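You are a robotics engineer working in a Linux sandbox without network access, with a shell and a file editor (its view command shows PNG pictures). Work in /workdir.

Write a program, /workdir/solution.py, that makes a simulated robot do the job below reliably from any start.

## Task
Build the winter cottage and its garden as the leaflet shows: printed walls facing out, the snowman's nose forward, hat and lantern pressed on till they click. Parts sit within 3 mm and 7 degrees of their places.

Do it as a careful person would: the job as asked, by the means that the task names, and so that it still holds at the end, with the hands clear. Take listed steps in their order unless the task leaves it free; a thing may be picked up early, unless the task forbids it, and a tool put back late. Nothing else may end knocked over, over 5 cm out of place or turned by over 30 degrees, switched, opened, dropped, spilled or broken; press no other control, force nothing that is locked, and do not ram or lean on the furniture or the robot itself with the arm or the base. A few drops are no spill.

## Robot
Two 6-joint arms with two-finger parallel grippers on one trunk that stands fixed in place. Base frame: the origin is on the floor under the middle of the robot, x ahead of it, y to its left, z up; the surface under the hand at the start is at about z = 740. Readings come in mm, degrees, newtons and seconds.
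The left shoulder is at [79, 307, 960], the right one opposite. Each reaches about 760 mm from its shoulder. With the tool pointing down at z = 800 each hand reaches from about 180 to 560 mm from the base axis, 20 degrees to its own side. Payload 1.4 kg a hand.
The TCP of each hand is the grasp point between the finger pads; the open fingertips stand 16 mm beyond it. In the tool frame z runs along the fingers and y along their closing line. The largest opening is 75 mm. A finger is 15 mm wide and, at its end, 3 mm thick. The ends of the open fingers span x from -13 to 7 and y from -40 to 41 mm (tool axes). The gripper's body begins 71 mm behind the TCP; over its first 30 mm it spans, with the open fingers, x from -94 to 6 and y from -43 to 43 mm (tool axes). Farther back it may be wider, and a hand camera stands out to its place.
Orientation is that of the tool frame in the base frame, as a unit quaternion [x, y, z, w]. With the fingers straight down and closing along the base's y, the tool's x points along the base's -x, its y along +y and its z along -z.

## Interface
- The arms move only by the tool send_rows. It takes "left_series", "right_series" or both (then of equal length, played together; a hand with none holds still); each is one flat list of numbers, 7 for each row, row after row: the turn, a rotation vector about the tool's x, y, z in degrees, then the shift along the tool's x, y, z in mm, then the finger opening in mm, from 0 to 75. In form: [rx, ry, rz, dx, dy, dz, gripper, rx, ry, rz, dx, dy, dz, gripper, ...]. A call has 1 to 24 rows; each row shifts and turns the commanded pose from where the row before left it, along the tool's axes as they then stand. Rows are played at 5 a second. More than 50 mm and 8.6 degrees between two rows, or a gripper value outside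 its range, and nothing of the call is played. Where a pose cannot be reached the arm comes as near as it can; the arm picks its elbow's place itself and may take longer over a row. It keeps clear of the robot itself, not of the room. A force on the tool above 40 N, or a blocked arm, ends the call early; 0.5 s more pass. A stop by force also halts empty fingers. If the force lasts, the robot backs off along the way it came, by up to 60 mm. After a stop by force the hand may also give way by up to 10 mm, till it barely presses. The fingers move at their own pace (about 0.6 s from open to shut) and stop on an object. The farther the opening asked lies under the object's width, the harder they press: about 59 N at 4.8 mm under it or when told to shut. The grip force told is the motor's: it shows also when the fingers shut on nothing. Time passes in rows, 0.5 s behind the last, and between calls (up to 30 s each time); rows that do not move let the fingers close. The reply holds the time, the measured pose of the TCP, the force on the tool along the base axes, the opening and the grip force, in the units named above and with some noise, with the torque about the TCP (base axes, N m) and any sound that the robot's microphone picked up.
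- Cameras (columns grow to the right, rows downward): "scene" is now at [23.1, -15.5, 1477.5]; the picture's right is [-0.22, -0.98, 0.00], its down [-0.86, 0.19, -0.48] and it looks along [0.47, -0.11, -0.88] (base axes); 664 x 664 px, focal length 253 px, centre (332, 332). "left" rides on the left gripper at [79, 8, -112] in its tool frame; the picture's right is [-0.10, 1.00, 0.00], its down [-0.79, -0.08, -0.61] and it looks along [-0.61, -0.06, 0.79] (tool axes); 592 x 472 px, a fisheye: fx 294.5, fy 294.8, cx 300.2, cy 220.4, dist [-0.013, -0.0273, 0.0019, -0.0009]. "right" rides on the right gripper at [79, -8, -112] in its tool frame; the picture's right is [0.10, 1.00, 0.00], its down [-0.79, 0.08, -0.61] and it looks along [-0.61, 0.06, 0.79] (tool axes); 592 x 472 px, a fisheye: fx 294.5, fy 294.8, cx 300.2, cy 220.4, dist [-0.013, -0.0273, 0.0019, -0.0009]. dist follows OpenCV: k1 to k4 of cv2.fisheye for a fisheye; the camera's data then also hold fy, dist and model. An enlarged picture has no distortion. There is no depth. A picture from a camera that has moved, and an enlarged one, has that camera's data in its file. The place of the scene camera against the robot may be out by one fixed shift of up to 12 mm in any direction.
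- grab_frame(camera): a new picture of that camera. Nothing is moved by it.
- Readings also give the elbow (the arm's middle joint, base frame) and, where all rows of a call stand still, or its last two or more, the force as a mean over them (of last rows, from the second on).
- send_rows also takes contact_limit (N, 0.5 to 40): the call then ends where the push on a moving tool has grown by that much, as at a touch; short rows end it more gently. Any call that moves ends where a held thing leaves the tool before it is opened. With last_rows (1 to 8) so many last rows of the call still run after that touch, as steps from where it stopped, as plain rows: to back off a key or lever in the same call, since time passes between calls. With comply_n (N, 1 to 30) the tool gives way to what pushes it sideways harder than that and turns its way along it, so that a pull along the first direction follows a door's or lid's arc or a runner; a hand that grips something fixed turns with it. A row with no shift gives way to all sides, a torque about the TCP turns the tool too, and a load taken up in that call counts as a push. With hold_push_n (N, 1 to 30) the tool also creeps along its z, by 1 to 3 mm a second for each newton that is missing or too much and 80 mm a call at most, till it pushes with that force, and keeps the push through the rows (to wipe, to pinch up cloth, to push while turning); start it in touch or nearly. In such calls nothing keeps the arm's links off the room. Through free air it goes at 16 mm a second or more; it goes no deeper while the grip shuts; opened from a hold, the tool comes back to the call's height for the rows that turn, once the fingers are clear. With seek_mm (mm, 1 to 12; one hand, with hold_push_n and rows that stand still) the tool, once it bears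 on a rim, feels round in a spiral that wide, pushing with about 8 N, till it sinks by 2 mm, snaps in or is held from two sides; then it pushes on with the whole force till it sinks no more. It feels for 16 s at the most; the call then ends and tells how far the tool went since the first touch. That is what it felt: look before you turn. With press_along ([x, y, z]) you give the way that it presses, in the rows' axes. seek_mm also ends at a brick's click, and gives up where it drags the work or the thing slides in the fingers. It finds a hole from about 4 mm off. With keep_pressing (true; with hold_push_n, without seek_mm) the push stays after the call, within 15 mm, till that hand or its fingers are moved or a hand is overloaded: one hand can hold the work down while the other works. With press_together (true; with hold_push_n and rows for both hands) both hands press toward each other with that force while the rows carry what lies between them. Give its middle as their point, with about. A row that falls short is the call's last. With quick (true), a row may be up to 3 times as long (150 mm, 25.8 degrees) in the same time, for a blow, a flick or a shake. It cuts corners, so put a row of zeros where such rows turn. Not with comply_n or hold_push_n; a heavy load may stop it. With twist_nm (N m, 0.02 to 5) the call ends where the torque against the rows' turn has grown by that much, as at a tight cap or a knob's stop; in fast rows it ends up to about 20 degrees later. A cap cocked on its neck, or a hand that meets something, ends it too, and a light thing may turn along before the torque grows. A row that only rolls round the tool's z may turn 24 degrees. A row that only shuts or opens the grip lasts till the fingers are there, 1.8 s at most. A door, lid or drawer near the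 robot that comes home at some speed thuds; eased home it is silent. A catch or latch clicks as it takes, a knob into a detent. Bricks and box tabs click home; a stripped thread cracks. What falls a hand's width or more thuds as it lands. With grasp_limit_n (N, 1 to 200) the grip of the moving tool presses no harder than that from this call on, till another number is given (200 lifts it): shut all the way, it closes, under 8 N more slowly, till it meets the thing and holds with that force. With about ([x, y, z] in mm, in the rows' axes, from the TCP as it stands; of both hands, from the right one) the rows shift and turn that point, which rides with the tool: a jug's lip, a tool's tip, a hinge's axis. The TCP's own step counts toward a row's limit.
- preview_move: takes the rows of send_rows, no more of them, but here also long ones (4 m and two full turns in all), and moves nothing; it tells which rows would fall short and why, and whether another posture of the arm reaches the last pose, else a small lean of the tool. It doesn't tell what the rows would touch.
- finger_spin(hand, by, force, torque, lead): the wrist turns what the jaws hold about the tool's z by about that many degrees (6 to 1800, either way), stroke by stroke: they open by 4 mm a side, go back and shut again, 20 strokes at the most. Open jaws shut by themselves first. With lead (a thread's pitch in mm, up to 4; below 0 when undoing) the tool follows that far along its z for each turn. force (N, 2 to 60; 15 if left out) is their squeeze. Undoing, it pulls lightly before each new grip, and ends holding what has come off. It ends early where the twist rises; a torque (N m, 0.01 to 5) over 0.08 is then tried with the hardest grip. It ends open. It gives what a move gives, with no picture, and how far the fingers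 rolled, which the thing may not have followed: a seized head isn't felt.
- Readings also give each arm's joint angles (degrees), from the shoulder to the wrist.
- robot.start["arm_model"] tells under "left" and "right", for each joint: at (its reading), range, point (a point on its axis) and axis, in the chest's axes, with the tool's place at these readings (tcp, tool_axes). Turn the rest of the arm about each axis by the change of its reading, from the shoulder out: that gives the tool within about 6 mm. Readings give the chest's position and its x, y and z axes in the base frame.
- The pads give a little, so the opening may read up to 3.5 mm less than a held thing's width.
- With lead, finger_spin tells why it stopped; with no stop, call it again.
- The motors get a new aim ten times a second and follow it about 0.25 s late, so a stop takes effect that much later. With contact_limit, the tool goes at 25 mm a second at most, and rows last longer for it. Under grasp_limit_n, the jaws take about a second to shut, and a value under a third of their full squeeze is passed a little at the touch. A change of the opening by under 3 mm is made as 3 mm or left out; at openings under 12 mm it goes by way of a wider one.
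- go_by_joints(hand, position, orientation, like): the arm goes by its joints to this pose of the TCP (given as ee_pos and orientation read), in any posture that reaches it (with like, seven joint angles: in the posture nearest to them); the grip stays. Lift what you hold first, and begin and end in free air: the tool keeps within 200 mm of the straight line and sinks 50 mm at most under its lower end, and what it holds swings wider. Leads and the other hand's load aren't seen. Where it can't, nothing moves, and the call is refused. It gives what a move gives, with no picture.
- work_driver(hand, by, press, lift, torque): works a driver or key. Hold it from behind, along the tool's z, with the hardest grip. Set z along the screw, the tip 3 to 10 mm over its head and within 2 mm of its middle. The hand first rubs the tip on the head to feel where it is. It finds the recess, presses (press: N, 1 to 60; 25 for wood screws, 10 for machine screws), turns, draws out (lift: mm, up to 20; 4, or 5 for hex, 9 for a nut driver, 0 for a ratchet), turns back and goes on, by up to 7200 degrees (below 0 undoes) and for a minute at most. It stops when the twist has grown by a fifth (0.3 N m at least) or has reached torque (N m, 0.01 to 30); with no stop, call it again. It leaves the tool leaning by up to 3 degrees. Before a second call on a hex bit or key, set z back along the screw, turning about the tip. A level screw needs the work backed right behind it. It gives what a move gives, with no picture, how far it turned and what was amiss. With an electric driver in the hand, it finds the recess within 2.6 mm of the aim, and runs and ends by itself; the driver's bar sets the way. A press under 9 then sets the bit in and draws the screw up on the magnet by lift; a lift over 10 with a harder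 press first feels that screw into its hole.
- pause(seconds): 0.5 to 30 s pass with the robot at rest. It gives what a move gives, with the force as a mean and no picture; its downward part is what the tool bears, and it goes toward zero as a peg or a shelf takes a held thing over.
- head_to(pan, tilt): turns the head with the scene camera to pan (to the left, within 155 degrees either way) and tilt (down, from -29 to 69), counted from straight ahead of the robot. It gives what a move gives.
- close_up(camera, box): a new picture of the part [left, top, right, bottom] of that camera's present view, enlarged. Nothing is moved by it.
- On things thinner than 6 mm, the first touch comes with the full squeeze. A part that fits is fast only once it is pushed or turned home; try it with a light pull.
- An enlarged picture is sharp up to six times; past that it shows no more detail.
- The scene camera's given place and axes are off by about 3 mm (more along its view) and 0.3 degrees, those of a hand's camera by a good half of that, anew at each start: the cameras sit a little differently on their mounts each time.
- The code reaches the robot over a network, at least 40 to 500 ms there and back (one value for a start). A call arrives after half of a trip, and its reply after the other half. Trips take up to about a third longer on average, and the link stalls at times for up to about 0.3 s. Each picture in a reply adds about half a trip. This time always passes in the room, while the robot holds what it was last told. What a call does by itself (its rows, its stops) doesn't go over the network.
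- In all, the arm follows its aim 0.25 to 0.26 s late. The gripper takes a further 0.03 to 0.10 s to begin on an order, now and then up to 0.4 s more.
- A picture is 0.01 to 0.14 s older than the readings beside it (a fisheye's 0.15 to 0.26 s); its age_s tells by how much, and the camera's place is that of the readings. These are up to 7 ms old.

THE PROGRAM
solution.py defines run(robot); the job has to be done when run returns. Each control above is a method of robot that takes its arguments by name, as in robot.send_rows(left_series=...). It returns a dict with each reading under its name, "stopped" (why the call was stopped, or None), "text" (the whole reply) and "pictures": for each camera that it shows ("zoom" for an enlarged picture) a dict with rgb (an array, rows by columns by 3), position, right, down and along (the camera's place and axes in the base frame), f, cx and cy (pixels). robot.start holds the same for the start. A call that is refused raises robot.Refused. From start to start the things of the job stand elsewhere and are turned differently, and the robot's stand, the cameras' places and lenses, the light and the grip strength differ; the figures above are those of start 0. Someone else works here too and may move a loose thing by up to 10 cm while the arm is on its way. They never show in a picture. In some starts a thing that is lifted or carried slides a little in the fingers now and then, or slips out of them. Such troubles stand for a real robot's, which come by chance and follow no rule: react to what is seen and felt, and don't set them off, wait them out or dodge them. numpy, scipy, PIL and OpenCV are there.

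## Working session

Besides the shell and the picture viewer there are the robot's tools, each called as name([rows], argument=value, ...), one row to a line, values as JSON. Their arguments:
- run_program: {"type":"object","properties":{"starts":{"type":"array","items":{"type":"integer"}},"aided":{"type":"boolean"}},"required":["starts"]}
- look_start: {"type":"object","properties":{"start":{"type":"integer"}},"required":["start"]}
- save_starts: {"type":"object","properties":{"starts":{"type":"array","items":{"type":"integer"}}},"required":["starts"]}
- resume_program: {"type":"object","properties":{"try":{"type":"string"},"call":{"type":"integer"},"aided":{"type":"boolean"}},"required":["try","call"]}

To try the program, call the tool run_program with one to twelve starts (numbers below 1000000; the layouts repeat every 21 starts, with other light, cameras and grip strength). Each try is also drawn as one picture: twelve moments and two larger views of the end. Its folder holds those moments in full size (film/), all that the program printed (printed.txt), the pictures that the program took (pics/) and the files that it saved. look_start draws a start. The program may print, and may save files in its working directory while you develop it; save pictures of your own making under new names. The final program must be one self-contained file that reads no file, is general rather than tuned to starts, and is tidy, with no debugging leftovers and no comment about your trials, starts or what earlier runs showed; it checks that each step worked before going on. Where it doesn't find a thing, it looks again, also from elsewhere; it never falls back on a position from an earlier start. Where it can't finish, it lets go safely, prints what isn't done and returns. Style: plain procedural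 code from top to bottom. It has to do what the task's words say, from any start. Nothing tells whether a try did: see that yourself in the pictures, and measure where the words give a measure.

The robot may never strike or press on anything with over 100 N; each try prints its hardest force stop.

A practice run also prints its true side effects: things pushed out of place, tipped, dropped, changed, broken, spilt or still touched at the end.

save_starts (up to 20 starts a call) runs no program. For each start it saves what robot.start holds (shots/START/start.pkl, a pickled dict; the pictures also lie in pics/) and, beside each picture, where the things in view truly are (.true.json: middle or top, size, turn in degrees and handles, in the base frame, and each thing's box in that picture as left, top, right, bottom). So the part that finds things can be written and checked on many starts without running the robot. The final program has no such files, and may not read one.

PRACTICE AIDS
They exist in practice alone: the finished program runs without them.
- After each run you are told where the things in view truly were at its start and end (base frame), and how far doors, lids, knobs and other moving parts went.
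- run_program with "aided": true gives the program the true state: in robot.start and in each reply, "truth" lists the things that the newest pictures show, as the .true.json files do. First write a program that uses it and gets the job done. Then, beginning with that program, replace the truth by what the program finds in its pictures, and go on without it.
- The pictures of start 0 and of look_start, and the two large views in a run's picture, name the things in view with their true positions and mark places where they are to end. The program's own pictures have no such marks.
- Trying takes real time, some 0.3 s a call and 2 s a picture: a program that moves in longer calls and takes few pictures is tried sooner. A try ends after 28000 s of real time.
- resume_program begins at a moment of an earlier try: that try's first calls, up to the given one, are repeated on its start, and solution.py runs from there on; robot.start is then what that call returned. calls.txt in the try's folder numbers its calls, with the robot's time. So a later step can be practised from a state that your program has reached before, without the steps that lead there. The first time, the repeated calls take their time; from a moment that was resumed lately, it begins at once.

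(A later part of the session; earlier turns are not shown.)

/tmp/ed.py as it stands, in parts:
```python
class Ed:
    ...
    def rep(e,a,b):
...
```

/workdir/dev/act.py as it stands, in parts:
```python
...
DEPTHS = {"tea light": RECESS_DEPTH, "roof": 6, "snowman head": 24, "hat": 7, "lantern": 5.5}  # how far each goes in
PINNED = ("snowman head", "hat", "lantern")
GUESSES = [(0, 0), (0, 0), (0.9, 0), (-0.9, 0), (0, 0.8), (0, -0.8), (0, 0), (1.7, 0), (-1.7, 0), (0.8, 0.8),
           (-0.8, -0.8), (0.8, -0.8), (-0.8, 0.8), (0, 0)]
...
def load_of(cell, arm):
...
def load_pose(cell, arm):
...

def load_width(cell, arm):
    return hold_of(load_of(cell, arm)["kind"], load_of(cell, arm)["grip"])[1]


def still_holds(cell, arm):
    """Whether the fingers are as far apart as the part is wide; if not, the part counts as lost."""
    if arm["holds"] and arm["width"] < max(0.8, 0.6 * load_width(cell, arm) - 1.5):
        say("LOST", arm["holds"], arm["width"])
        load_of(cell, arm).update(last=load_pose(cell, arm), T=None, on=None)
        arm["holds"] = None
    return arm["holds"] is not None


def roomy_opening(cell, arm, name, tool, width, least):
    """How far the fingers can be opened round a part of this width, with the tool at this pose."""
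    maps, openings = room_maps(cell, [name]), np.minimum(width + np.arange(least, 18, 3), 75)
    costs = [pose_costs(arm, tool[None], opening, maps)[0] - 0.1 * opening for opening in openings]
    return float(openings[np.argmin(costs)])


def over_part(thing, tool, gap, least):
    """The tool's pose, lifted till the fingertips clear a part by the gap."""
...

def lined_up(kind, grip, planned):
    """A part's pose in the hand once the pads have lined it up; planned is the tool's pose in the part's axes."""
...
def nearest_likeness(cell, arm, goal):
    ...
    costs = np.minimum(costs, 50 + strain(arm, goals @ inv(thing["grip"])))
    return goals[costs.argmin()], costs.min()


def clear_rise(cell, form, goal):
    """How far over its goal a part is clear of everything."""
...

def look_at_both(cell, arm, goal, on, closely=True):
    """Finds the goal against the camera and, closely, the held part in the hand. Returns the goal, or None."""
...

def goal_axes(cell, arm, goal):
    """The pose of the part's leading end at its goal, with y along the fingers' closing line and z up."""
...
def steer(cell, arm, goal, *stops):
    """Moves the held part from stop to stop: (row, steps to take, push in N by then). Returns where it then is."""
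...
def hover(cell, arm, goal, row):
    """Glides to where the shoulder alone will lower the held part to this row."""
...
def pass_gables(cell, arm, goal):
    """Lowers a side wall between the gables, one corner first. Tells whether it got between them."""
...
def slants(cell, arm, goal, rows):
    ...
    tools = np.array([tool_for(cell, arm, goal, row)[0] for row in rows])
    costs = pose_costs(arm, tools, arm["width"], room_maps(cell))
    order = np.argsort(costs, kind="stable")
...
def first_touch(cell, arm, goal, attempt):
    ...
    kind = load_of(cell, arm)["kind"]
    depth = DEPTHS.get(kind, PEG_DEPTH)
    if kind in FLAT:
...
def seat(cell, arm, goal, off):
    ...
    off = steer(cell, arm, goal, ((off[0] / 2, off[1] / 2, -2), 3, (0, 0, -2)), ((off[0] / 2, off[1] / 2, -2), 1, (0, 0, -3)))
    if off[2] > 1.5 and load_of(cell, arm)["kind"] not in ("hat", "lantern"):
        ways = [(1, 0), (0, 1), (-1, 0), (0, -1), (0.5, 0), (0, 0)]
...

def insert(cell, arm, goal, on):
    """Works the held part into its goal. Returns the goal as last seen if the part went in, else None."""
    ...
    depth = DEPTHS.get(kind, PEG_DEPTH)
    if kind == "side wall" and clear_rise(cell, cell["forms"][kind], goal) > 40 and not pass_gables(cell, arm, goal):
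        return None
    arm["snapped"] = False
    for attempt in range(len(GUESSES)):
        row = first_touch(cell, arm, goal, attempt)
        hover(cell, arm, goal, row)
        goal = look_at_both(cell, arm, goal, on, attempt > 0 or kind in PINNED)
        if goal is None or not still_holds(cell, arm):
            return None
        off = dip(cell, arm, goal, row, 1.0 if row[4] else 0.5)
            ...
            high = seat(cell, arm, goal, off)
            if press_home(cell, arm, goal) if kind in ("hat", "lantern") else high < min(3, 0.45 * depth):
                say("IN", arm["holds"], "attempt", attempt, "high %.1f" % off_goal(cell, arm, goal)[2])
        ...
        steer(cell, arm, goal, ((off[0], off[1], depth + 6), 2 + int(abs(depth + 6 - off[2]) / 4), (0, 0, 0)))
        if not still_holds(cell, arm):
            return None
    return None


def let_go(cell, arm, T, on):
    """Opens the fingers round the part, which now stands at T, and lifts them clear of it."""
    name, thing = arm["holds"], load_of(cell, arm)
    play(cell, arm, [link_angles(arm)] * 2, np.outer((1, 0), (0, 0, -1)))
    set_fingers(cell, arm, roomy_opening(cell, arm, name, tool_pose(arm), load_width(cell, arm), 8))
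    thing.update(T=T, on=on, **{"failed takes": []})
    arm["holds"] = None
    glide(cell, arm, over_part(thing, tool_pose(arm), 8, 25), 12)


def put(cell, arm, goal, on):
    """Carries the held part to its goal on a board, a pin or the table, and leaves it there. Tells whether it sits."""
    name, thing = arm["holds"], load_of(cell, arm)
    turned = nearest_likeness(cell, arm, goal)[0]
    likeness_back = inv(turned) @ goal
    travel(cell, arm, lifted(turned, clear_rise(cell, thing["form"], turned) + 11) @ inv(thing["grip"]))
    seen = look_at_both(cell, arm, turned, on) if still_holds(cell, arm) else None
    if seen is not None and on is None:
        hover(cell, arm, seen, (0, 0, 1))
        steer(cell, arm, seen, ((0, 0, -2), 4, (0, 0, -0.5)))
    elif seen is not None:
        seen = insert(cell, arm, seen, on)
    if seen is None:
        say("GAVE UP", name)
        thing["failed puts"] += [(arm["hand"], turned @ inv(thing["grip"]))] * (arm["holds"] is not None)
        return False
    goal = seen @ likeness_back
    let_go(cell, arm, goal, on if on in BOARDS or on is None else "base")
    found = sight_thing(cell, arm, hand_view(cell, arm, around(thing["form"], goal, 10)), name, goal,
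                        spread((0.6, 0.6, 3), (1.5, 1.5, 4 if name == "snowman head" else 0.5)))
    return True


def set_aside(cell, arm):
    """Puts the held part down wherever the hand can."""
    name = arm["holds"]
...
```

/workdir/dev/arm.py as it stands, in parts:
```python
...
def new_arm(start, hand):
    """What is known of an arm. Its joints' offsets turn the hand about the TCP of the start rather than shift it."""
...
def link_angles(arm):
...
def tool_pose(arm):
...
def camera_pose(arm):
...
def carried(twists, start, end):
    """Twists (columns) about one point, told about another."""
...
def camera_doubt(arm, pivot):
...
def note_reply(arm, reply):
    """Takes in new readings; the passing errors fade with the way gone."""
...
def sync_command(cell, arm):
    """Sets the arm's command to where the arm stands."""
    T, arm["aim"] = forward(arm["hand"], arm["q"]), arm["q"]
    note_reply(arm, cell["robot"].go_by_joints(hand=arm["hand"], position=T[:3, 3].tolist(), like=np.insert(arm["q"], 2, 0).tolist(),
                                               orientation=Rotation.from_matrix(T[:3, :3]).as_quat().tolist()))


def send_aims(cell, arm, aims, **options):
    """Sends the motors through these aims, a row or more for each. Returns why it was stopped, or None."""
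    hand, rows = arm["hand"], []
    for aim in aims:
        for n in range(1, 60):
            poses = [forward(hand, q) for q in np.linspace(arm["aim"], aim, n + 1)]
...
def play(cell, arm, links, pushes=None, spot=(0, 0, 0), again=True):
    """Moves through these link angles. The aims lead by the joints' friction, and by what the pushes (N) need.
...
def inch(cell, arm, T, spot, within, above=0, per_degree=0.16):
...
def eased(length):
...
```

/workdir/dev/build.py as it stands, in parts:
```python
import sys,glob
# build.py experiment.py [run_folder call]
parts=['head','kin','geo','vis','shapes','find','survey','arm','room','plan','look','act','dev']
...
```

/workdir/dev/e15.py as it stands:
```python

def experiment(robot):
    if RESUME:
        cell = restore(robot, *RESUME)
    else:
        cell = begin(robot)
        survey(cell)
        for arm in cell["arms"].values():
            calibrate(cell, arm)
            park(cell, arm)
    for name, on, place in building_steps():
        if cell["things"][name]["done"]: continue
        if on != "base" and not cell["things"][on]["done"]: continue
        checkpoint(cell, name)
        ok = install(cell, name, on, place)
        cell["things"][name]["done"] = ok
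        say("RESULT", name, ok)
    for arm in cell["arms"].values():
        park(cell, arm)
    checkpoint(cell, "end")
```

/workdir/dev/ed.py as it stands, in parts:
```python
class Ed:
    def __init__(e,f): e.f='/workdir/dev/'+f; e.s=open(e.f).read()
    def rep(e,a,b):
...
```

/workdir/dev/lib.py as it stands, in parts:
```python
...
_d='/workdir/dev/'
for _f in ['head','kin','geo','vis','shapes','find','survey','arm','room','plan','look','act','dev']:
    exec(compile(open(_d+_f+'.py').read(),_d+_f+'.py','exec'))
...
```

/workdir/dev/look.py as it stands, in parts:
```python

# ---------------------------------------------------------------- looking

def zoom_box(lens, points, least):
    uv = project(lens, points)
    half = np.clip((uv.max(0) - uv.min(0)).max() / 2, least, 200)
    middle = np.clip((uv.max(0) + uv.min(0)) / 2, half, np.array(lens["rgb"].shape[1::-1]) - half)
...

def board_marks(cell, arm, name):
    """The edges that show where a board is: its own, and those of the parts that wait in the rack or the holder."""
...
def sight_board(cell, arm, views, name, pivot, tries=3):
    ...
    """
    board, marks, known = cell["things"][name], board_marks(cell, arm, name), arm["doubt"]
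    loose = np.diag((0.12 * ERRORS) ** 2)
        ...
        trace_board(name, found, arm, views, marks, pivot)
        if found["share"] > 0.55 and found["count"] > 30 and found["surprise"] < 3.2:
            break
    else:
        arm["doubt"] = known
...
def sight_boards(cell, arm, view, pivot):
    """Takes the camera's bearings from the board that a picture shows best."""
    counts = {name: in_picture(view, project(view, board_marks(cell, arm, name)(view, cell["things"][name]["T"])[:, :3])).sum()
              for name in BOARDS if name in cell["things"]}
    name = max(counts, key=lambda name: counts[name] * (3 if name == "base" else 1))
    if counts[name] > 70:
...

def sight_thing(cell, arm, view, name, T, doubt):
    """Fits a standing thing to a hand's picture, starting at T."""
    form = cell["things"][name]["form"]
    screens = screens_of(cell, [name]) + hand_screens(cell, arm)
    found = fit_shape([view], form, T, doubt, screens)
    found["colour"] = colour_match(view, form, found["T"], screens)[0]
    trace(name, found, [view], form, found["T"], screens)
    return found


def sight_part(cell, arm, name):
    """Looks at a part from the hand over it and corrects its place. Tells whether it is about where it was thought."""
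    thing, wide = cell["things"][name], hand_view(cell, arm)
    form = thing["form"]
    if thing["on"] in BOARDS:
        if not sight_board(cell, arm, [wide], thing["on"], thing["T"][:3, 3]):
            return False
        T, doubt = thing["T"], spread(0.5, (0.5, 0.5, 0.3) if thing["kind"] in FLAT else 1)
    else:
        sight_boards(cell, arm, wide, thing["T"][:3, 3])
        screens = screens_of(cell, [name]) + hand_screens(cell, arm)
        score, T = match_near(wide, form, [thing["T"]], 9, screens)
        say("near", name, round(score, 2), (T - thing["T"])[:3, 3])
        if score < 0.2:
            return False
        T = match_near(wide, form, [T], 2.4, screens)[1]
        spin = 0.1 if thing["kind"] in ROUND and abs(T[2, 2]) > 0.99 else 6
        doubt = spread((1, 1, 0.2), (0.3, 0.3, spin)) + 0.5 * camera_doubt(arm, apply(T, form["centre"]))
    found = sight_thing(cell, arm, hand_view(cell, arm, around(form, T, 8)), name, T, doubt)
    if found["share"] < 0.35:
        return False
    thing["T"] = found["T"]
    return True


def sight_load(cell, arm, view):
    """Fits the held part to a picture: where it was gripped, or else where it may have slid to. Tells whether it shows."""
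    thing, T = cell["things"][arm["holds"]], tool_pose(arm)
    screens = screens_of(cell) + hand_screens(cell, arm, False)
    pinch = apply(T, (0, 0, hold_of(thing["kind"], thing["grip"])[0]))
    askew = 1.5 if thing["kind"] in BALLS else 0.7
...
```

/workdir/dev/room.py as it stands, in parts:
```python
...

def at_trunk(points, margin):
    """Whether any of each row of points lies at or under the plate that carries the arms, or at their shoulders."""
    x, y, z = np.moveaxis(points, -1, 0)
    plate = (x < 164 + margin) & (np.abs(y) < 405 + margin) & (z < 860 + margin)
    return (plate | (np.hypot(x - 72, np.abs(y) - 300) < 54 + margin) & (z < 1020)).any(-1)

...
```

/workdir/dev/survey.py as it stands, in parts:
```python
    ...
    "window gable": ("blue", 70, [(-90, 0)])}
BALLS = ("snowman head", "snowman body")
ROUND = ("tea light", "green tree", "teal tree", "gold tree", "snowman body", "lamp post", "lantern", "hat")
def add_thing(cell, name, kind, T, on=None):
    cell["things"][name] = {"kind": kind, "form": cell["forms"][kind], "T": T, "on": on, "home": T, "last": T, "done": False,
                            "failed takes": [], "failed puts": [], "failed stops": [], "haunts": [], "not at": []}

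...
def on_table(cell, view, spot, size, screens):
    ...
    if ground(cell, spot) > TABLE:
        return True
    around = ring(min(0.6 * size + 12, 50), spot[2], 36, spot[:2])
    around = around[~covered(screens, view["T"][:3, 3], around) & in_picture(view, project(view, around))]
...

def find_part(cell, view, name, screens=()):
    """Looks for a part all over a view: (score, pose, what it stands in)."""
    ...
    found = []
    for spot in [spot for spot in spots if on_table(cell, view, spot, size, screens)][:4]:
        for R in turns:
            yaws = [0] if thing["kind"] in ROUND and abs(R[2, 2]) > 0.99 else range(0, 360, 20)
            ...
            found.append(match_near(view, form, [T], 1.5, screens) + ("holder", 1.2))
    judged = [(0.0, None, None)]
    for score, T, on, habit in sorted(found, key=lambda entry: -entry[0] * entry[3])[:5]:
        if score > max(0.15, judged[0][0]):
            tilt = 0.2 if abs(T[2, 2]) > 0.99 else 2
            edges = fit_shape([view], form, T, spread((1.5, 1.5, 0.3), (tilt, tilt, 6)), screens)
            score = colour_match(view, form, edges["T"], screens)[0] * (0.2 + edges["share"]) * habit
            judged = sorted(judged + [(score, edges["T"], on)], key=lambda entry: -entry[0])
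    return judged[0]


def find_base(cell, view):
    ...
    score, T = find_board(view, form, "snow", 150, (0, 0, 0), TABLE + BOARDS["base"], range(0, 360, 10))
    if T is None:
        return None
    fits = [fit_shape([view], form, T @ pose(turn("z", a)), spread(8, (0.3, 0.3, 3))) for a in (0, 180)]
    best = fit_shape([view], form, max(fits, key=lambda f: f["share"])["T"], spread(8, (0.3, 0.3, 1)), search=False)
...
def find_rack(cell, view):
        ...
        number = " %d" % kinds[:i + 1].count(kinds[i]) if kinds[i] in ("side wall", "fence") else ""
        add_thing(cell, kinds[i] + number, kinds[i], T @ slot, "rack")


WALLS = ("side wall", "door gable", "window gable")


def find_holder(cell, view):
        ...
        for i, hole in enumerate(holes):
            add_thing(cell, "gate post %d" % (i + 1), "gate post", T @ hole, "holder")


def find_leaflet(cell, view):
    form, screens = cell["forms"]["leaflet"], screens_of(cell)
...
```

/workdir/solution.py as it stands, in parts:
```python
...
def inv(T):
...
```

View /workdir/pics/a.png

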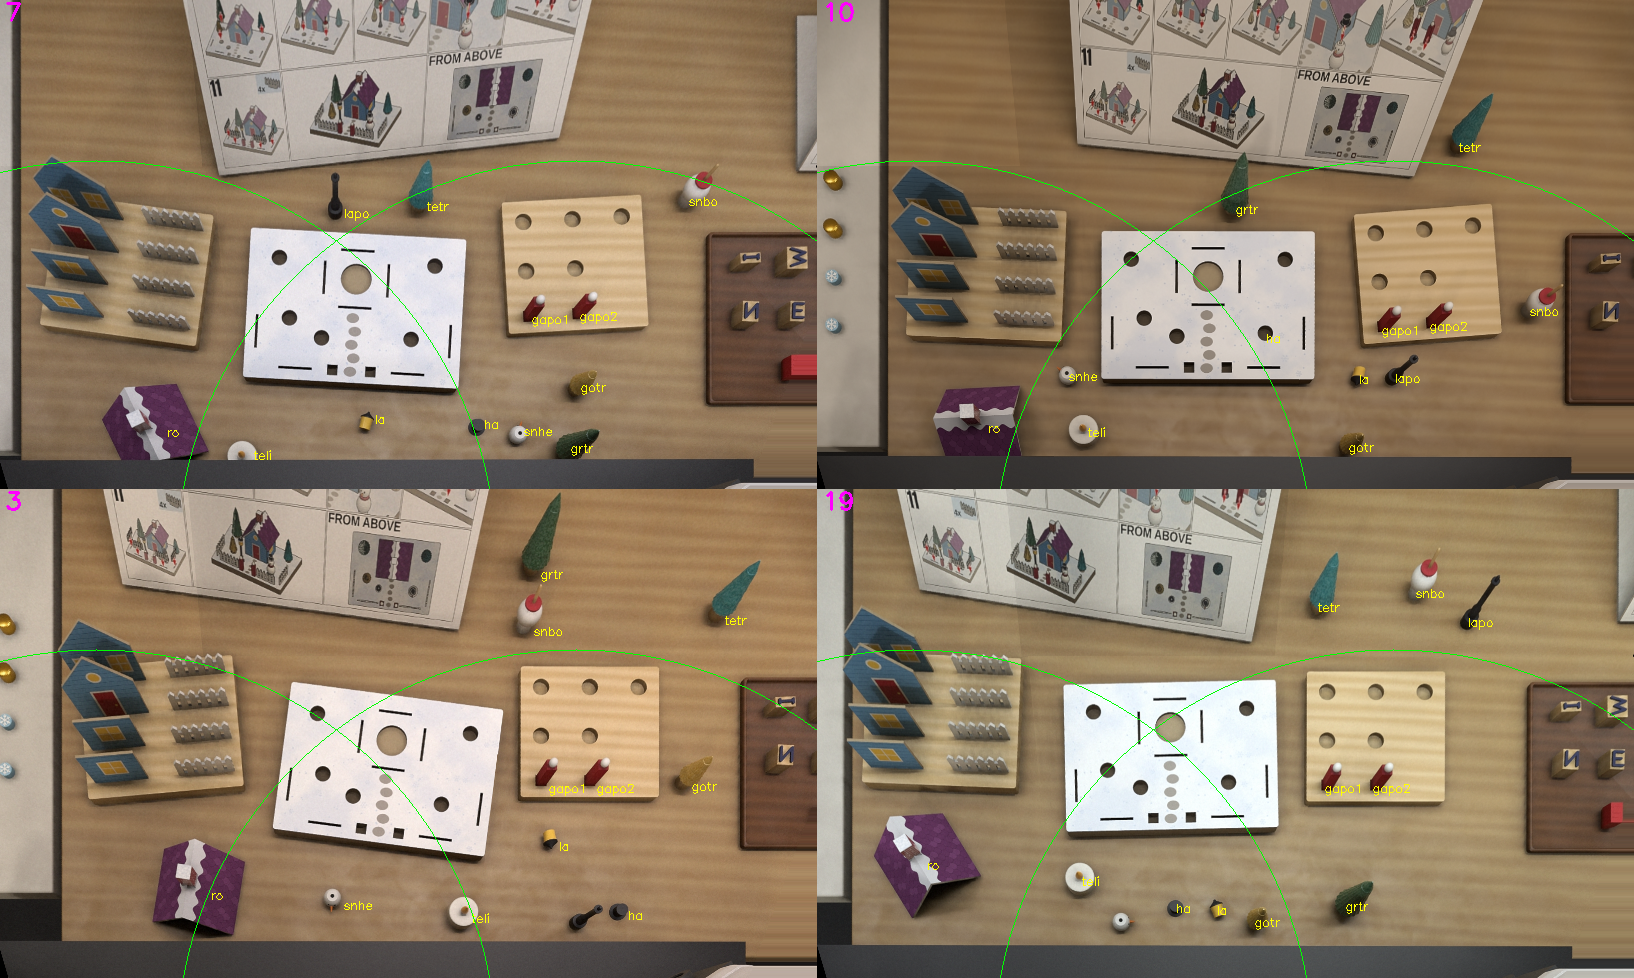

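```bash
cd /workdir/dev; cat > /tmp/ed4.py <<'EOF'
import sys; sys.path.insert(0,'/workdir/dev')
from ed import Ed
e=Ed('survey.py')
e.rep('''    for spot in [spot for spot in spots if on_table(cell, view, spot, size, screens)][:4]:
''','''    for spot in [spot for spot in spots if on_table(cell, view, spot, size, screens)][:4 + len(thing["not at"])]:
''')
e.rep('''    judged = [(0.0, None, None)]
    for score, T, on, habit in sorted(found, key=lambda entry: -entry[0] * entry[3])[:5]:
        if score > max(0.15, judged[0][0]):
            tilt = 0.2 if abs(T[2, 2]) > 0.99 else 2
            edges = fit_shape([view], form, T, spread((1.5, 1.5, 0.3), (tilt, tilt, 6)), screens)
            score = colour_match(view, form, edges["T"], screens)[0] * (0.2 + edges["share"]) * habit
            judged = sorted(judged + [(score, edges["T"], on)], key=lambda entry: -entry[0])
    return judged[0]
''','''    judged = [(0.0, None, None)]
    for score, T, on, habit in sorted(found, key=lambda entry: -entry[0] * entry[3] * trust(thing, entry[1]))[:5]:
        if score > max(0.15, judged[0][0]):
            tilt = 0.2 if abs(T[2, 2]) > 0.99 else 2
            edges = fit_shape([view], form, T, spread((1.5, 1.5, 0.3), (tilt, tilt, 6)), screens)
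            score = colour_match(view, form, edges["T"], screens)[0] * (0.2 + edges["share"]) * habit * trust(thing, T)
            judged = sorted(judged + [(score, edges["T"], on)], key=lambda entry: -entry[0])
    return judged[0]
''')
e.rep('''def find_part(''','''def middle_of(thing, T=None):
    return apply(thing["T"] if T is None else T, thing["form"]["centre"])


def trust(thing, T):
    """A factor that falls with each close look that didn't find the part about there."""
    return 0.55 ** sum(np.linalg.norm((middle_of(thing, T) - place)[:2]) < 14 for place in thing["not at"])


def forget(thing):
    """Notes that a part isn't where it was thought."""
    thing["not at"].append(middle_of(thing))
    thing.update(last=thing["T"], T=None, on=None)


def find_part(''')
e.rep('''def find_leaflet(''','''def find_front(view, band):
    """How far ahead the table begins."""
    points = grid(150, 450, *band, 5, TABLE)
    wood = cv2.erode((likeness(view, points, ["wood"]) > 0.3).astype(np.uint8), np.ones((3, 3)))
    return np.percentile(points[wood.argmax(0), 0, 0], 75)


def find_leaflet(''')

e=Ed('look.py')
e.rep('''        if found["share"] > 0.55 and found["count"] > 30 and found["surprise"] < 3.2:
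            break
''','''        if found["count"] < 12:
            arm["doubt"] = known
            return True
        if found["share"] > 0.55 and found["surprise"] < 3.2:
            break
''')
e.between('def sight_thing(',None,'''def sight_thing(cell, arm, view, name, T, doubt):
    """Fits a standing thing to a hand's picture, starting at T."""
    form = cell["things"][name]["form"]
    screens = screens_of(cell, [name]) + hand_screens(cell, arm)
    found = fit_shape([view], form, T, doubt, screens)
    found["colour"] = colour_match(view, form, found["T"], screens)[0]
    trace(name, found, [view], form, found["T"], screens)
    return found


def sight_seated(cell, arm, name, on, place, rise):
    """Fits a part to its place in a board or on a pin; it may lean, and stand too high by about so many mm.

    Returns the fit, or None if the board itself isn't where it was thought.
    """
    thing = cell["things"][name]
    if not sight_board(cell, arm, [hand_view(cell, arm)], on if on in BOARDS else "base", pose_on(cell, on, place)[:3, 3]):
        return None
    T = pose_on(cell, on, place)
    shift, angles = LOOSENESS.get(thing["kind"], ((0.4, 0.3), (2, 0.5, 0.3)) if thing["kind"] in FLAT else ((0.5, 0.5), 1))
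    swing = carried(np.eye(6), T[:3, 3], middle_of(thing, T))
    found = sight_thing(cell, arm, hand_view(cell, arm, around(thing["form"], T, 9)), name, T,
                        swing @ spread(shift + (rise,), angles, T[:3, :3]) @ swing.T)
    found["shows"] = found["count"] >= 12 and (found["share"] > 0.38 or found["share"] > 0.2 and found["colour"] > 0.5)
    return found


def sight_loose(cell, arm, name):
    """Looks at a part that lies loose. Tells whether it is about as thought; if not, it is looked for nearby."""
    thing, wide = cell["things"][name], hand_view(cell, arm)
    form = thing["form"]
    sight_boards(cell, arm, wide, middle_of(thing))
    screens = screens_of(cell, [name]) + hand_screens(cell, arm)
    T = match_near(wide, form, [match_near(wide, form, [thing["T"]], 9, screens)[1]], 2.4, screens)[1]
    spin = 0.1 if thing["kind"] in ROUND and abs(T[2, 2]) > 0.99 else 6
    close = hand_view(cell, arm, around(form, T, 9))
    found = sight_thing(cell, arm, close, name, T,
                        spread((1, 1, 0.2), (0.3, 0.3, spin)) + 0.5 * camera_doubt(arm, middle_of(thing, T)))
    worth = found["colour"] * (0.2 + found["share"])
    if worth < 0.45 or name == "snowman head":
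        score, T, on = max((find_part(cell, view, name, hand_screens(cell, arm)) for view in (close, wide)),
                           key=lambda entry: entry[0])
        say("other", name, "%.2f against %.2f" % (score, worth), None if T is None else (T - found["T"])[:3, 3].round(),
            None if T is None else (heading(T), heading(found["T"]), T[2, 2]))
        if score > max(worth + 0.05, 0.2):
            thing.update(T=T, on=on)
            return False
    if worth < 0.2:
        forget(thing)
        return False
    thing.update(T=found["T"], haunts=[])
    return True


def sight_part(cell, arm, name):
    """Looks at a part from the hand over it and corrects its place. Tells whether it is about where it was thought."""
    thing = cell["things"][name]
    if thing["on"] is None:
        return sight_loose(cell, arm, name)
    board = thing["on"]
    found = sight_seated(cell, arm, name, board, inv(cell["things"][board]["T"]) @ thing["T"], 0.4)
    if found is None:
        find_board_again(cell, board)
    elif found["shows"]:
        thing.update(T=found["T"], unseen=0)
        return True
    else:
        thing["unseen"] += 1
        if thing["unseen"] % 3 == 0:
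            forget(thing)
    return False


def sight_load(cell, arm, view, wary):
    """Fits the held part to a picture: where it was gripped, or else where it may have slid to."""
    thing, T = cell["things"][arm["holds"]], tool_pose(arm)
    screens = screens_of(cell) + hand_screens(cell, arm, False)
    pinch, start = apply(T, (0, 0, thing["pad"])), T @ thing["gripped"]
    askew = 1.5 if thing["kind"] in BALLS else 0.7
    spin = spread(0, (0, 0, 10 * (arm["holds"] == "snowman head")), start[:3, :3])
    fits = []
    for shift, angle in (((1, 0.6, 1), (askew, 1.5, askew)), ((4, 0.8, 4), (2 * askew, 8, 2 * askew))):
        found = fit([view], lambda _, now: visible_marks(thing["form"], now, view["T"][:3, 3], screens),
                    start, pinch, spread(shift, angle, T[:3, :3]) + spin)
        trace("held " + arm["holds"], found, [view], thing["form"], found["T"], screens)
        fits.append(found)
        if found["share"] > max(0.55, 0.85 * thing["showed"]) and found["surprise"] < 3 and not wary:
            break
    slid = fits[-1]["share"] > fits[0]["share"] + (0.03 if wary else 0.2)
    if fits[slid]["share"] > 0.35:
        if slid != thing["slid"]:
            say("SLID", slid)
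            thing.update(slid=slid, trim=np.zeros(3), touches=0)
        thing.update(grip=pose(None, thing["trim"]) @ inv(T) @ fits[slid]["T"], showed=fits[slid]["share"])


# ---------------------------------------------------------------- surveying and searching

def scene_views(cell):
    """The table as the head sees it with the arms out of the way: enlarged piece by piece, and whole."""
    park(cell)
    wide = make_view(cell["robot"].grab_frame(camera="scene")["pictures"]["scene"])
    tiles = []
    for x in (580, 310):
        for y in (260, -60, -380):
            box = zoom_box(wide, [(x, y, 750)], 0.25 * wide["f"])
            tiles.append(make_view(cell["robot"].close_up(camera="scene", box=box)["pictures"]["zoom"]))
    views = mosaic(tiles), wide
    for view in views:
        view["T"] = cell["level"] @ view["T"]
    return views


def survey(cell):
    """Finds the boards, the leaflet and the loose parts. The base, level on the table, sets the frame for all."""
    cell.update(things={}, level=np.eye(4))
    view, wide = scene_views(cell)
    T = find_base(cell, view)
    if T is None:
        return False
    eye = view["T"][:3, 3]
    level = pose(turn("z", heading(T)), eye + (T[:3, 3] - eye) * (TABLE + BOARDS["base"] - eye[2]) / (T[2, 3] - eye[2]))
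    cell["level"] = level @ inv(T)
    view["T"], wide["T"] = cell["level"] @ view["T"], cell["level"] @ wide["T"]
    add_thing(cell, "base", "base", level)
    if not (find_rack(cell, view) and find_holder(cell, view)):
        return False
    find_leaflet(cell, wide)
    for name in LOOSE:
        add_thing(cell, name, name, None)
        score, T, on = find_part(cell, view, name)
        say("survey", name, round(score, 2), on, None if T is None else T[:3, 3].round())
        if score > 0.2:
            usual = abs(T[2, 2] - np.cos(np.radians(RESTS[name][2][0][1]))) < 0.2
            cell["things"][name].update(T=T, on=on, sure=score > 0.42 and usual and name != "snowman head")
    sides = np.hstack([apply(thing["T"], thing["form"]["corners"])[:, 1] for thing in standing(cell).values()])
    cell["band"] = sides.min() - 25, sides.max() + 25
    cell["front"] = find_front(view, cell["band"])
    return True


def viewpoints(cell, arm, point, distances, offsets=((0, 0),)):
    """Tool poses from which a hand's camera sees a point, with room under the hand, and their costs."""
    bearing = np.degrees(np.arctan2(point[1] - 300 * SIDE[arm["hand"]], point[0] - 60))
    poses = np.array([pose(R, point - far * R @ (-0.3, 0, 0.95) + turn("z", bearing) @ (ahead, aside, 0))
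                      for spin in range(-120, 121, 30) for lean in (-15, 0, 15, 30) for roll in (-25, 0, 25)
                      for R in [turn("z", bearing + spin) @ turn("y", -lean) @ turn("x", roll) @ DOWN]
                      for far in distances for ahead, aside in offsets])
    return poses, pose_costs(arm, lifted(poses, -25), 75, room_maps(cell)) + strain(arm, lifted(poses, 10))


def calibrate(cell, arm):
    """Looks at the base from several postures, to learn how the arm's links stand off their motors."""
    base, used = cell["things"]["base"]["T"][:3, 3], np.zeros((0, 6))
    offsets = [(ahead, aside) for ahead in (-110, -40, 40) for aside in (-70, 70)]
    park(cell, arm)
    for k in range(5):
        poses, costs = viewpoints(cell, arm, base + (0, 0, 10), (140, 190), offsets)
        joints = inverse(arm["hand"], poses) / (15, 15, 20, 20, 20, 45)
        worth = -costs if k == 0 else np.linalg.norm(joints[:, None] - used, axis=2).min(1) - 0.25 * costs
        used = np.vstack([used, joints[worth.argmax()]])
        travel(cell, arm, poses[worth.argmax()], 75)
        view = hand_view(cell, arm)
        if sight_board(cell, arm, [view], "base", base) and "wood" not in arm:
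            arm["wood"] = wood_colour(view)


def look_at(cell, points, distances, eyes):
    """Takes a hand to where its camera sees these points best, away from the places in eyes. Returns the arm or None."""
    screens, choices = screens_of(cell, (), -0.3), []
    for arm in cell["arms"].values():
        poses, costs = viewpoints(cell, arm, points.mean(0), distances)
        for k in np.argsort(costs)[:120:2]:
            eye = (poses[k] @ arm["seat"])[:3, 3]
            unseen = covered(screens, eye, points) | at_trunk(np.linspace(points, eye, 20, axis=1), -15, 790)
            again = sum(np.exp(-(np.linalg.norm(eye - other) / 90) ** 2) for other in eyes)
            way = np.linalg.norm(eye - points.mean(0)) / 60 + np.linalg.norm(eye - camera_pose(arm)[:3, 3]) / 400
            choices.append((0.4 * costs[k] + 12 * unseen.mean() + 8 * again + way, arm, poses[k]))
    cost, arm, T = min(choices, key=lambda choice: choice[0])
    if not np.isfinite(cost):
        return None
    park(cell, arm)
    eyes.append((T @ arm["seat"])[:3, 3])
    return arm if travel(cell, arm, T, 75) else None


def look_at_part(cell, name, eyes):
    thing = cell["things"][name]
    marks = thing["form"]["marks"][:, :3]
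    return look_at(cell, apply(thing["T"], marks[::1 + len(marks) // 60]), (70, 110, 160), eyes)


def confirm(cell, name):
    """Looks at a part from close by, and again where it then seems to be. Tells whether its place is known."""
    eyes = []
    for _ in range(3):
        arm = None if cell["things"][name]["T"] is None else look_at_part(cell, name, eyes)
        if arm and sight_part(cell, arm, name):
            return True
    if cell["things"][name]["T"] is not None:
        forget(cell["things"][name])
    return False


def search(cell, name):
    """Looks for a part: where it may have stuck, from the head, then by the hands from place to place."""
    thing = cell["things"][name]
    while thing["haunts"]:
        on, place = thing["haunts"].pop()
        thing.update(T=pose_on(cell, on, place), on=on if on in BOARDS else "base", unseen=1)
        if confirm(cell, name):
            return True
    last = (cell["front"], 0, TABLE) if thing["last"] is None else middle_of(thing, thing["last"]) * (1, 1, 0) + (0, 0, TABLE)
    places = grid(cell["front"] + 10, 700, cell["band"][0] + 70, cell["band"][1], 170, TABLE).reshape(-1, 3)
    for place in [None, last] + sorted(places, key=lambda p: np.linalg.norm((p - last) * (2, 1, 1))):
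        if place is None:
            view, screens = scene_views(cell)[0], []
        else:
            arm = look_at(cell, ring(55, TABLE + 25, 12, place[:2]), (130, 180), [])
            if arm is None:
                continue
            view, screens = hand_view(cell, arm), hand_screens(cell, arm)
            sight_boards(cell, arm, view, np.array(place))
        score, T, on = find_part(cell, view, name, screens)
        say("search", name, place, round(score, 2), T if T is None else T[:3, 3], on)
        if score > 0.16:
            thing.update(T=T, on=on)
            if confirm(cell, name):
                side = middle_of(thing)[1]
                cell["band"] = min(cell["band"][0], side - 45), max(cell["band"][1], side + 45)
                return True
    return False


def find_board_again(cell, name):
    """Looks from the head for a board that isn't where it was thought."""
    view, T = scene_views(cell)[0], cell["things"][name]["T"]
    marks = board_marks(cell, name, [])
    fits = [fit([view], marks, pose(None, shift) @ T, T[:3, 3] + shift, spread((22, 22, 0.3), (0.1, 0.1, 9)))
            for shift in grid(-90, 90, -90, 90, 45).reshape(-1, 3)]
    T = max(fits, key=lambda found: found["share"])["T"]
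    found = fit([view], marks, T, T[:3, 3], spread((3, 3, 0.3), (0.1, 0.1, 1.5)))
    say("search", name, round(found["share"], 2), (found["T"] - cell["things"][name]["T"])[:3, 3])
    if found["share"] > 0.5:
        move_board(cell, name, found["T"])
''')
e.between('def board_marks(','    back = inv(','''def board_marks(cell, name, screens):
    """The edges that show where a board is: its own, and those of the parts that wait in the rack or the holder."""
    members = [other for other, thing in standing(cell).items() if other == name or name != "base" and thing["on"] == name]
    screens = screens_of(cell, members, 1.5) + screens
''')
e.rep('board_marks(cell, arm, name), arm["doubt"]','board_marks(cell, name, hand_screens(cell, arm)), arm["doubt"]')
e.between('    counts = {name: in_picture','    name = max(counts','''    counts = {}
    for name in BOARDS:
        marks = board_marks(cell, name, hand_screens(cell, arm))(view, cell["things"][name]["T"])
        counts[name] = in_picture(view, project(view, marks[:, :3])).sum()
''')
e.rep('''# ---------------------------------------------------------------- looking
''','''# ---------------------------------------------------------------- looking

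LOOSENESS = {"roof": ((1, 2.5), (1.5, 1.5, 2)), "snowman head": ((0.5, 0.5), (1, 1, 10))}  # mm and degrees, in its place

''')
e=Ed('survey.py')
e.rep('"haunts": [], "not at": []}','"haunts": [], "not at": [],\n                            "unseen": 0, "sure": False}')
e.rep('''    if T is None:
        return
    T = fit_shape([view], filled, T, spread((5, 5, 0.3), (0.2, 0.2, 2)))["T"]''','''    if T is None:
        return False
    T = fit_shape([view], filled, T, spread((5, 5, 0.3), (0.2, 0.2, 2)))["T"]''')
e.rep('''        add_thing(cell, kinds[i] + number, kinds[i], T @ slot, "rack")


WALLS = ("side wall", "door gable", "window gable")
''','''        add_thing(cell, kinds[i] + number, kinds[i], T @ slot, "rack")
    return all(name in cell["things"] for name in ("door gable", "window gable", "side wall 2"))
''')
e.rep('''            add_thing(cell, "gate post %d" % (i + 1), "gate post", T @ hole, "holder")
''','''            add_thing(cell, "gate post %d" % (i + 1), "gate post", T @ hole, "holder")
    return T is not None
''')
e.rep('BALLS = (','''LOOSE = ("roof", "green tree", "teal tree", "snowman body", "tea light", "gold tree", "snowman head", "lamp post",
         "lantern", "hat")
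WALLS = ("side wall", "door gable", "window gable")
BALLS = (''')
e=Ed('room.py')
e.rep('def at_trunk(points, margin):','def at_trunk(points, margin, floor=0):')
e.rep('(z < 860 + margin)\n','(z < 860 + margin) & (z > floor)\n')
e=Ed('arm.py')
e.between('''    note_reply(arm, cell["robot"].go_by_joints(''','def send_aims','''    try:
        note_reply(arm, cell["robot"].go_by_joints(
            hand=arm["hand"], position=T[:3, 3].tolist(), like=np.insert(arm["q"], 2, 0).tolist(),
            orientation=Rotation.from_matrix(T[:3, :3]).as_quat().tolist()))
    except cell["robot"].Refused as refusal:
        say("REFUSED", refusal)


''')

e=Ed('act.py')
e.between('def load_width(','def still_holds','')
e.between('def still_holds','def over_part','''def still_holds(cell, arm):
    """Whether the fingers are as far apart as the part is wide; if not, the part counts as lost."""
    if arm["holds"] and arm["width"] < max(0.8, 0.6 * load_of(cell, arm)["width"] - 1.5):
        say("LOST", arm["holds"], arm["width"])
        load_of(cell, arm).update(last=load_pose(cell, arm), T=None, on=None)
        arm["holds"] = None
    return arm["holds"] is not None


def roomy_opening(cell, arm, name, tool, width, least):
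    """How far the fingers can be opened round a part of this width, with the tool at this pose."""
    maps, openings = room_maps(cell, [name]), np.minimum(width + np.arange(least, 18, 3), 75)
    costs = [pose_costs(arm, tool[None], opening, maps, 2)[0] - 0.1 * opening for opening in openings]
    return float(openings[np.argmin(costs)])


''')
e.between('def lined_up','def clear_rise','''def lined_up(kind, grip, planned, pad):
    """A part's pose in the hand once the pads have lined it up; planned is the tool's pose in the part's axes."""
    pinch = np.array([0, 0, pad])
    if kind not in BALLS:
        grip = shifted(grip, pinch, np.hstack([0, 0, 0, np.cross(grip[:3, :3] @ planned[:3, 1], (0, 1, 0))]))
    return pose(None, (0, -apply(grip @ planned, pinch)[1], 0)) @ grip


def grasp(cell, name, arm, tool):
    """Looks at a part from above and grips it. Tells whether the hand then holds it."""
    thing, before = cell["things"][name], cell["things"][name]["T"]
    planned = inv(before) @ tool
    _, pad, width, squeeze = hold_of(thing["kind"], planned)
    opening = roomy_opening(cell, arm, name, tool, width, 11)
    park(cell, arm)
    if not travel(cell, arm, over_part(thing, tool, 10, 35), opening) or not sight_part(cell, arm, name):
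        if thing["T"] is not None and (thing["T"] is before or thing["on"]):
            thing["failed takes"].append((arm["hand"], tool))
        return False
    tool = thing["T"] @ planned
    if not np.isfinite(pose_costs(arm, tool[None], opening - 4, room_maps(cell, [name]), 3)[0]):
        say("NO ROOM", name)
        return False
    start = tool_pose(arm)
    high = start[2, 3] - tool[2, 3]
    over = lifted(tool, high - 6)
    follow(cell, arm, np.vstack([between(start, over, eased(0)), between(over, tool, eased(high / 14))]))
    within, limit = (1.8, 5) if thing["kind"] in FLAT + ("roof",) else (1.3, 4)
    if inch(cell, arm, tool, (0, 0, pad), within, per_degree=0.5) < limit:
        got = set_fingers(cell, arm, 0, grasp_limit_n=squeeze)
        say("gripped", name, got, DEV["last"][arm["hand"] + "_grip_force"])
        if max(0.8, width - 6) < got < width + 3.5:
            grip = lined_up(thing["kind"], inv(tool_pose(arm)) @ thing["T"], planned, pad)
            haunts = [(thing["on"], inv(cell["things"][thing["on"]]["T"]) @ thing["T"])] if thing["on"] else []
            thing.update(grip=grip, gripped=grip, pad=pad, width=width, trim=np.zeros(3), touches=0, showed=0, slid=False,
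                         haunts=haunts, on=arm["hand"])
            arm["holds"] = name
            return True
        set_fingers(cell, arm, opening)
    say("MISSED", name)
    thing["failed takes"].append((arm["hand"], tool))
    glide(cell, arm, lifted(tool_pose(arm), high), 10)
    return False


def take(cell, name, arm, tool):
    """Grips a part and lifts it. Tells whether the hand then holds it."""
    if grasp(cell, name, arm, tool):
        glide(cell, arm, lifted(tool_pose(arm), 18), 6)
    return still_holds(cell, arm)


def nearest_likeness(cell, arm, on, place):
    """A place, turned to where the hand can best set its load down, and the cost of that."""
    thing = load_of(cell, arm)
    places = place @ likenesses(thing["kind"])
    tools = pose_on(cell, on, places) @ inv(thing["grip"])
    maps, opening = room_maps(cell), min(thing["width"] + 7, 75)
    costs = np.min([pose_costs(arm, tools, opening, maps), 15 + pose_costs(arm, tools, opening - 3, maps, 3),
                    50 + strain(arm, tools, 3)], 0)
    return places[costs.argmin()], costs.min()


''')
e.between('def look_at_both','def goal_axes','''def look_at_both(cell, arm, on, place, closely=True, wary=False):
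    """Finds a place against the camera and, closely, the held part in the hand. Returns the place's pose, or None."""
    thing, goal = load_of(cell, arm), pose_on(cell, on, place)
    views = [hand_view(cell, arm)]
    if closely:
        views.append(hand_view(cell, arm, np.vstack([around(thing["form"], T, 4) for T in (goal, load_pose(cell, arm))])))
    if on is None:
        sight_boards(cell, arm, views[0], goal[:3, 3])
    elif not sight_board(cell, arm, views, on if on in BOARDS else "base", goal[:3, 3]):
        return None
    elif closely and on not in BOARDS:
        found = sight_thing(cell, arm, views[1], on, cell["things"][on]["T"], spread((0.4, 0.4, 0.1), (0.1, 0.1, 0.01)))
        cell["things"][on]["T"] = found["T"]
    if closely:
        sight_load(cell, arm, dict(views[1], T=camera_pose(arm)), wary)
    return pose_on(cell, on, place)


''')
e.rep('costs = pose_costs(arm, tools, arm["width"], room_maps(cell))','costs = pose_costs(arm, tools, arm["width"], room_maps(cell), 2)')
e.between('def insert(','    depth = DEPTHS','''def insert(cell, arm, on, place):
    """Works the held part into a slot or hole, or onto a pin. Tells whether it went in."""
    kind, goal = load_of(cell, arm)["kind"], pose_on(cell, on, place)
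''')
e.rep('''not pass_gables(cell, arm, goal):
        return None''','''not pass_gables(cell, arm, goal):
        return False''')
e.rep('for attempt in range(len(GUESSES)):','for attempt in range(len(GUESSES) if kind in PINNED else 8):')
e.rep('''        goal = look_at_both(cell, arm, goal, on, attempt > 0 or kind in PINNED)
        if goal is None or not still_holds(cell, arm):
            return None''','''        goal = look_at_both(cell, arm, on, place, attempt > 0 or kind in PINNED, attempt > 2 and attempt % 2)
        if goal is None or not still_holds(cell, arm):
            return False''')
e.rep('''                return goal
        elif not row[4]''','''                return True
        elif not row[4]''')
e.between('''        if not still_holds(cell, arm):
            return None
    return None''',None,'''        if not still_holds(cell, arm):
            break
    return False


def let_go(cell, arm, on, place):
    """Opens the fingers round the part, which now stands in this place, and lifts them clear of it."""
    name, thing = arm["holds"], load_of(cell, arm)
    play(cell, arm, [link_angles(arm)] * 2, np.outer((1, 0), (0, 0, -1)))
    set_fingers(cell, arm, roomy_opening(cell, arm, name, tool_pose(arm), thing["width"], 8))
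    thing.update(T=pose_on(cell, on, place), on=on if on in BOARDS or on is None else "base", haunts=[])
    thing["failed takes"], thing["not at"], arm["holds"] = [], [], None
    glide(cell, arm, over_part(thing, tool_pose(arm), 8, 25), 12)


def put(cell, arm, on, place):
    """Carries the held part to a place on a board, a pin or the table, and leaves it there. Tells whether it did."""
    thing = load_of(cell, arm)
    place = nearest_likeness(cell, arm, on, place)[0]
    goal = pose_on(cell, on, place)
    there = travel(cell, arm, lifted(goal, clear_rise(cell, thing["form"], goal) + 11) @ inv(thing["grip"]))
    thing["haunts"] += [(on, place)] if on else []
    if not still_holds(cell, arm):
        return False
    done = there and look_at_both(cell, arm, on, place) is not None and (on is None or insert(cell, arm, on, place))
    if done and on is None:
        hover(cell, arm, goal, (0, 0, 1))
        steer(cell, arm, goal, ((0, 0, -2), 4, (0, 0, -0.5)))
    if not still_holds(cell, arm):
        return False
    if done:
        let_go(cell, arm, on, place)
    else:
        say("GAVE UP", arm["holds"])
        at_goal = np.linalg.norm((goal - pose_on(cell, *STEPS[arm["holds"]]))[:3, 3]) < 3
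        thing["failed puts" if at_goal else "failed stops"].append((arm["hand"], goal @ inv(thing["grip"])))
    return done


def set_aside(cell, arm):
    """Puts the held part down wherever the hand can."""
    name, thing, maps = arm["holds"], load_of(cell, arm), room_maps(cell)
    stops = stopovers(cell, name, maps)
    costs = [nearest_likeness(cell, arm, on, place)[1] + 4 * (place[2, 2] < 0.99) for on, place in stops]
    for k in np.argsort(costs)[:5]:
        if arm["holds"] and costs[k] < 50:
            put(cell, arm, *stops[k])
    if arm["holds"]:
        say("DUMP", name)
        T = at_rest(thing["form"], load_pose(cell, arm)[:3, :3], TABLE + 1)
        T[:2, 3] = (free_spots(cell, name, maps, 1) or [middle_of(thing)])[0][:2]
        travel(cell, arm, lifted(T, max(0, clear_rise(cell, thing["form"], T))) @ inv(thing["grip"]))
        let_go(cell, arm, None, T)
        thing.update(last=T, T=None)
''')
open('job.py','w').write('''

# ---------------------------------------------------------------- the job

GABLES = ("door gable", "window gable")
NEEDS = {"roof": ("tea light", "side wall 1", "side wall 2") + GABLES, "lantern": ("lamp post",),
         "snowman head": ("snowman body",), "hat": ("snowman head",)}
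DRAGS = {"door gable": "rack", "window gable": "base"}  # which board may be drawn nearer before a step


def carry(cell, name, move):
    """Makes one planned move with a part. Tells whether the part then stands where the move was to end."""
    arm = move["arm"]
    say("plan", name, arm["hand"], "goal" if move["last leg"] else move["stop"][0], round(move["cost"], 1),
        inverse(arm["hand"], move["tool"]).round())
    done = take(cell, name, arm, move["tool"]) and put(cell, arm, *move["stop"])
    if arm["holds"]:
        set_aside(cell, arm)
    return done


def clear_the_way(cell, board=None, T=None):
    """Puts those loose parts aside that would be hard to take in their turn, or that a board would run into."""
    for name in LOOSE:
        for _ in range(3):
            move = plan_aside(cell, name, board, T)
            if move is None or carry(cell, name, move):
                break
            if cell["things"][name]["T"] is None:
                search(cell, name)


def draw_near(cell, board):
    """Draws a board a little nearer, by a wall that stands in it, if its far slots are barely in reach."""
    things, T = cell["things"], plan_drag(cell, board)
    if T is None:
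        return
    clear_the_way(cell, board, T)
    for _ in range(4):
        handle = plan_handle(cell, board, T)
        off = inv(things[board]["T"]) @ T
        if handle is None or np.linalg.norm(off[:3, 3]) < 7 and abs(heading(off)) < 4:
            return
        name, arm, tool = handle
        say("DRAG", board, name, arm["hand"], (T - things[board]["T"])[:2, 3], heading(off))
        if grasp(cell, name, arm, tool):
            start, before = tool_pose(arm), things[board]["T"]
            slot = inv(before) @ things[name]["T"]
            poses = between(start, T @ inv(before) @ start, eased(10))
            way = (poses[-1] - start)[:3, 3]
            pull = (5 if board == "base" else 2) * way / max(np.linalg.norm(way), 10)
            follow(cell, arm, poses, np.outer(np.minimum(np.arange(len(poses)) / 4, 1), pull))
            move_board(cell, board, tool_pose(arm) @ inv(start) @ before)
            let_go(cell, arm, board, slot)
            if not sight_board(cell, arm, [hand_view(cell, arm)], board, things[board]["T"][:3, 3]):
                find_board_again(cell, board)
            say("dragged", (things[board]["T"] - T)[:2, 3], heading(inv(T) @ things[board]["T"]))


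def off_place(cell, name, T):
    """How far a part at T is from its place: its foot and its middle in mm, and its turn in degrees."""
    thing = cell["things"][name]
    goals = pose_on(cell, *STEPS[name]) @ likenesses(thing["kind"])
    off = inv(goals[(goals[:, :3, :3] * T[:3, :3]).sum((1, 2)).argmax()]) @ T
    angles = np.degrees(rotvec(off[:3, :3])) * (1, 1, thing["kind"] not in ROUND)
    return np.linalg.norm([off[:3, 3], middle_of(thing, off) - thing["form"]["centre"], angles], axis=1)


def inspect(cell, name, arm=None):
    """Looks whether a part sits right in its place; if it seems not to, also from elsewhere. Notes what it shows."""
    thing, eyes, amiss = cell["things"][name], [], []
    for attempt in range(4):
        if attempt or arm is None:
            arm = look_at_part(cell, name, eyes)
        found = sight_seated(cell, arm, name, *STEPS[name], 1.5) if arm else None
        if found and found["shows"]:
            _, shift, angle = off_place(cell, name, found["T"])
            unsure = np.sqrt(np.diag(found["cov"])) * (1, 1, 1, 57, 57, 57)
            say("check", name, "shift %.1f angle %.1f" % (shift, angle), unsure.round(1))
            if name in CLICKED or shift < 2 and angle < 3.5 and unsure[5] < 2.5:
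                return True
            amiss += [found["T"]] * bool(unsure[5] < 2.5)
            if len(amiss) == 2:
                break
    say("BAD", name, len(amiss))
    if amiss:
        thing["T"] = amiss[-1]
    else:
        forget(thing)
    return False


def set_right(cell, name, move):
    """Grips a part that leans or is turned in its place, and rights it there. Tells whether it did."""
    arm, (on, place) = move["arm"], STEPS[name]
    say("ADJUST", name, arm["hand"], round(move["cost"], 1))
    if not grasp(cell, name, arm, move["tool"]):
        return False
    places = place @ likenesses(cell["things"][name]["kind"])
    place = places[(pose_on(cell, on, places) * load_pose(cell, arm))[:, :3, :3].sum((1, 2)).argmax()]
    goal = pose_on(cell, on, place)
    steer(cell, arm, goal, ((0, 0, 1), 6, (0, 0, 0)), ((0, 0, -0.5), 3, (0, 0, -1)))
    let_go(cell, arm, on, place)
    return True


def install(cell, name):
    """Brings a part to its place, by way of stopovers where need be. Tells whether it is then seen to sit right."""
    thing = cell["things"][name]
    for _ in range(12):
        if thing["T"] is None and not search(cell, name):
            return False
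        foot, shift, angle = off_place(cell, name, thing["T"])
        if shift < 1.5 and angle < 3 and inspect(cell, name):
            return True
        move = None if thing["T"] is None else plan_move(cell, name)
        if move is None:
            say("NO PLAN", name)
            if thing["on"] or thing["not at"]:
                return False
            forget(thing) if thing["T"] is not None else None
        elif move["last leg"] and foot < 1.8 and angle < 30:
            if set_right(cell, name, move) and inspect(cell, name, move["arm"]):
                return True
        elif carry(cell, name, move) and move["last leg"] and inspect(cell, name, move["arm"]):
            return True
    return False


def make_sure(cell, name):
    """Installs a part if all that it needs is in place; one that was installed before is looked at again."""
    thing = cell["things"][name]
    if not (thing["done"] and inspect(cell, name)):
        thing["done"] = all(cell["things"][other]["done"] for other in NEEDS.get(name, ())) and install(cell, name)
    say("RESULT", name, thing["done"])


def prepare(robot):
    """Surveys the table and learns the arms' errors. Returns all that is known, or None if the kit isn't found."""
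    cell = {"robot": robot, "forms": kit_shapes(), "things": {}, "grips": {},
            "arms": {hand: new_arm(robot.start, hand) for hand in SIDE}}
    DEV["cell"] = cell
    for arm in cell["arms"].values():
        sync_command(cell, arm)
    for pan, tilt in ((0, 60), (-12, 55), (12, 65), (0, 50)):
        robot.head_to(pan=pan, tilt=tilt)
        if survey(cell):
            break
    else:
        return None
    for arm in cell["arms"].values():
        calibrate(cell, arm)
    for name in LOOSE:
        if not (cell["things"][name]["sure"] or confirm(cell, name)):
            search(cell, name)
    return cell
''')
e=Ed('act.py'); e.rep('PINNED = ("snowman head", "hat", "lantern")\n','CLICKED = ("hat", "lantern")\nPINNED = ("snowman head",) + CLICKED\n')
e.rep('load_of(cell, arm)["kind"] not in ("hat", "lantern")','arm["holds"] not in CLICKED'); e.rep('if kind in ("hat", "lantern") else','if kind in CLICKED else')
e=Ed('build.py'); e.rep("'act','dev'","'act','job','dev'")
e=Ed('lib.py'); e.rep("'act','dev'","'act','job','dev'")
open('e15.py','w').write('''

def experiment(robot):
    if RESUME:
        cell = restore(robot, *RESUME)
    else:
        cell = prepare(robot)
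        say("front", cell["front"], "band", cell["band"], [a["errors"][:3].round() for a in cell["arms"].values()])
        checkpoint(cell, "clear")
    if not cell["things"]["tea light"]["done"]:
        clear_the_way(cell)
    for name in STEPS:
        if cell["things"][name]["done"]: continue
        checkpoint(cell, name)
        if name in DRAGS:
            draw_near(cell, DRAGS[name])
        for gable in GABLES * (name == "roof"):
            make_sure(cell, gable)
        make_sure(cell, name)
    checkpoint(cell, "review")
    for name in list(STEPS)[5:]:
        if name not in ("snowman body", "lamp post"):
            make_sure(cell, name)
    park(cell)
    checkpoint(cell, "end")
''')
EOF
python3 /tmp/ed4.py && python3 build.py e15.py && python3 -m pyflakes ../solution.py 2>&1 | head -20; grep -n "load_width\|hold_of" *.py | grep -v "^e"
```

```text
python3.13: No module named pyflakes
act.py:55:    _, pad, width, squeeze = hold_of(thing["kind"], planned)
plan.py:22:def hold_of(kind, grip):
plan.py:42:            heights, pad, width, _ = hold_of(kind, R)
plan.py:62:    widths = np.array([hold_of(kind, grip)[2] for grip in grips])
```

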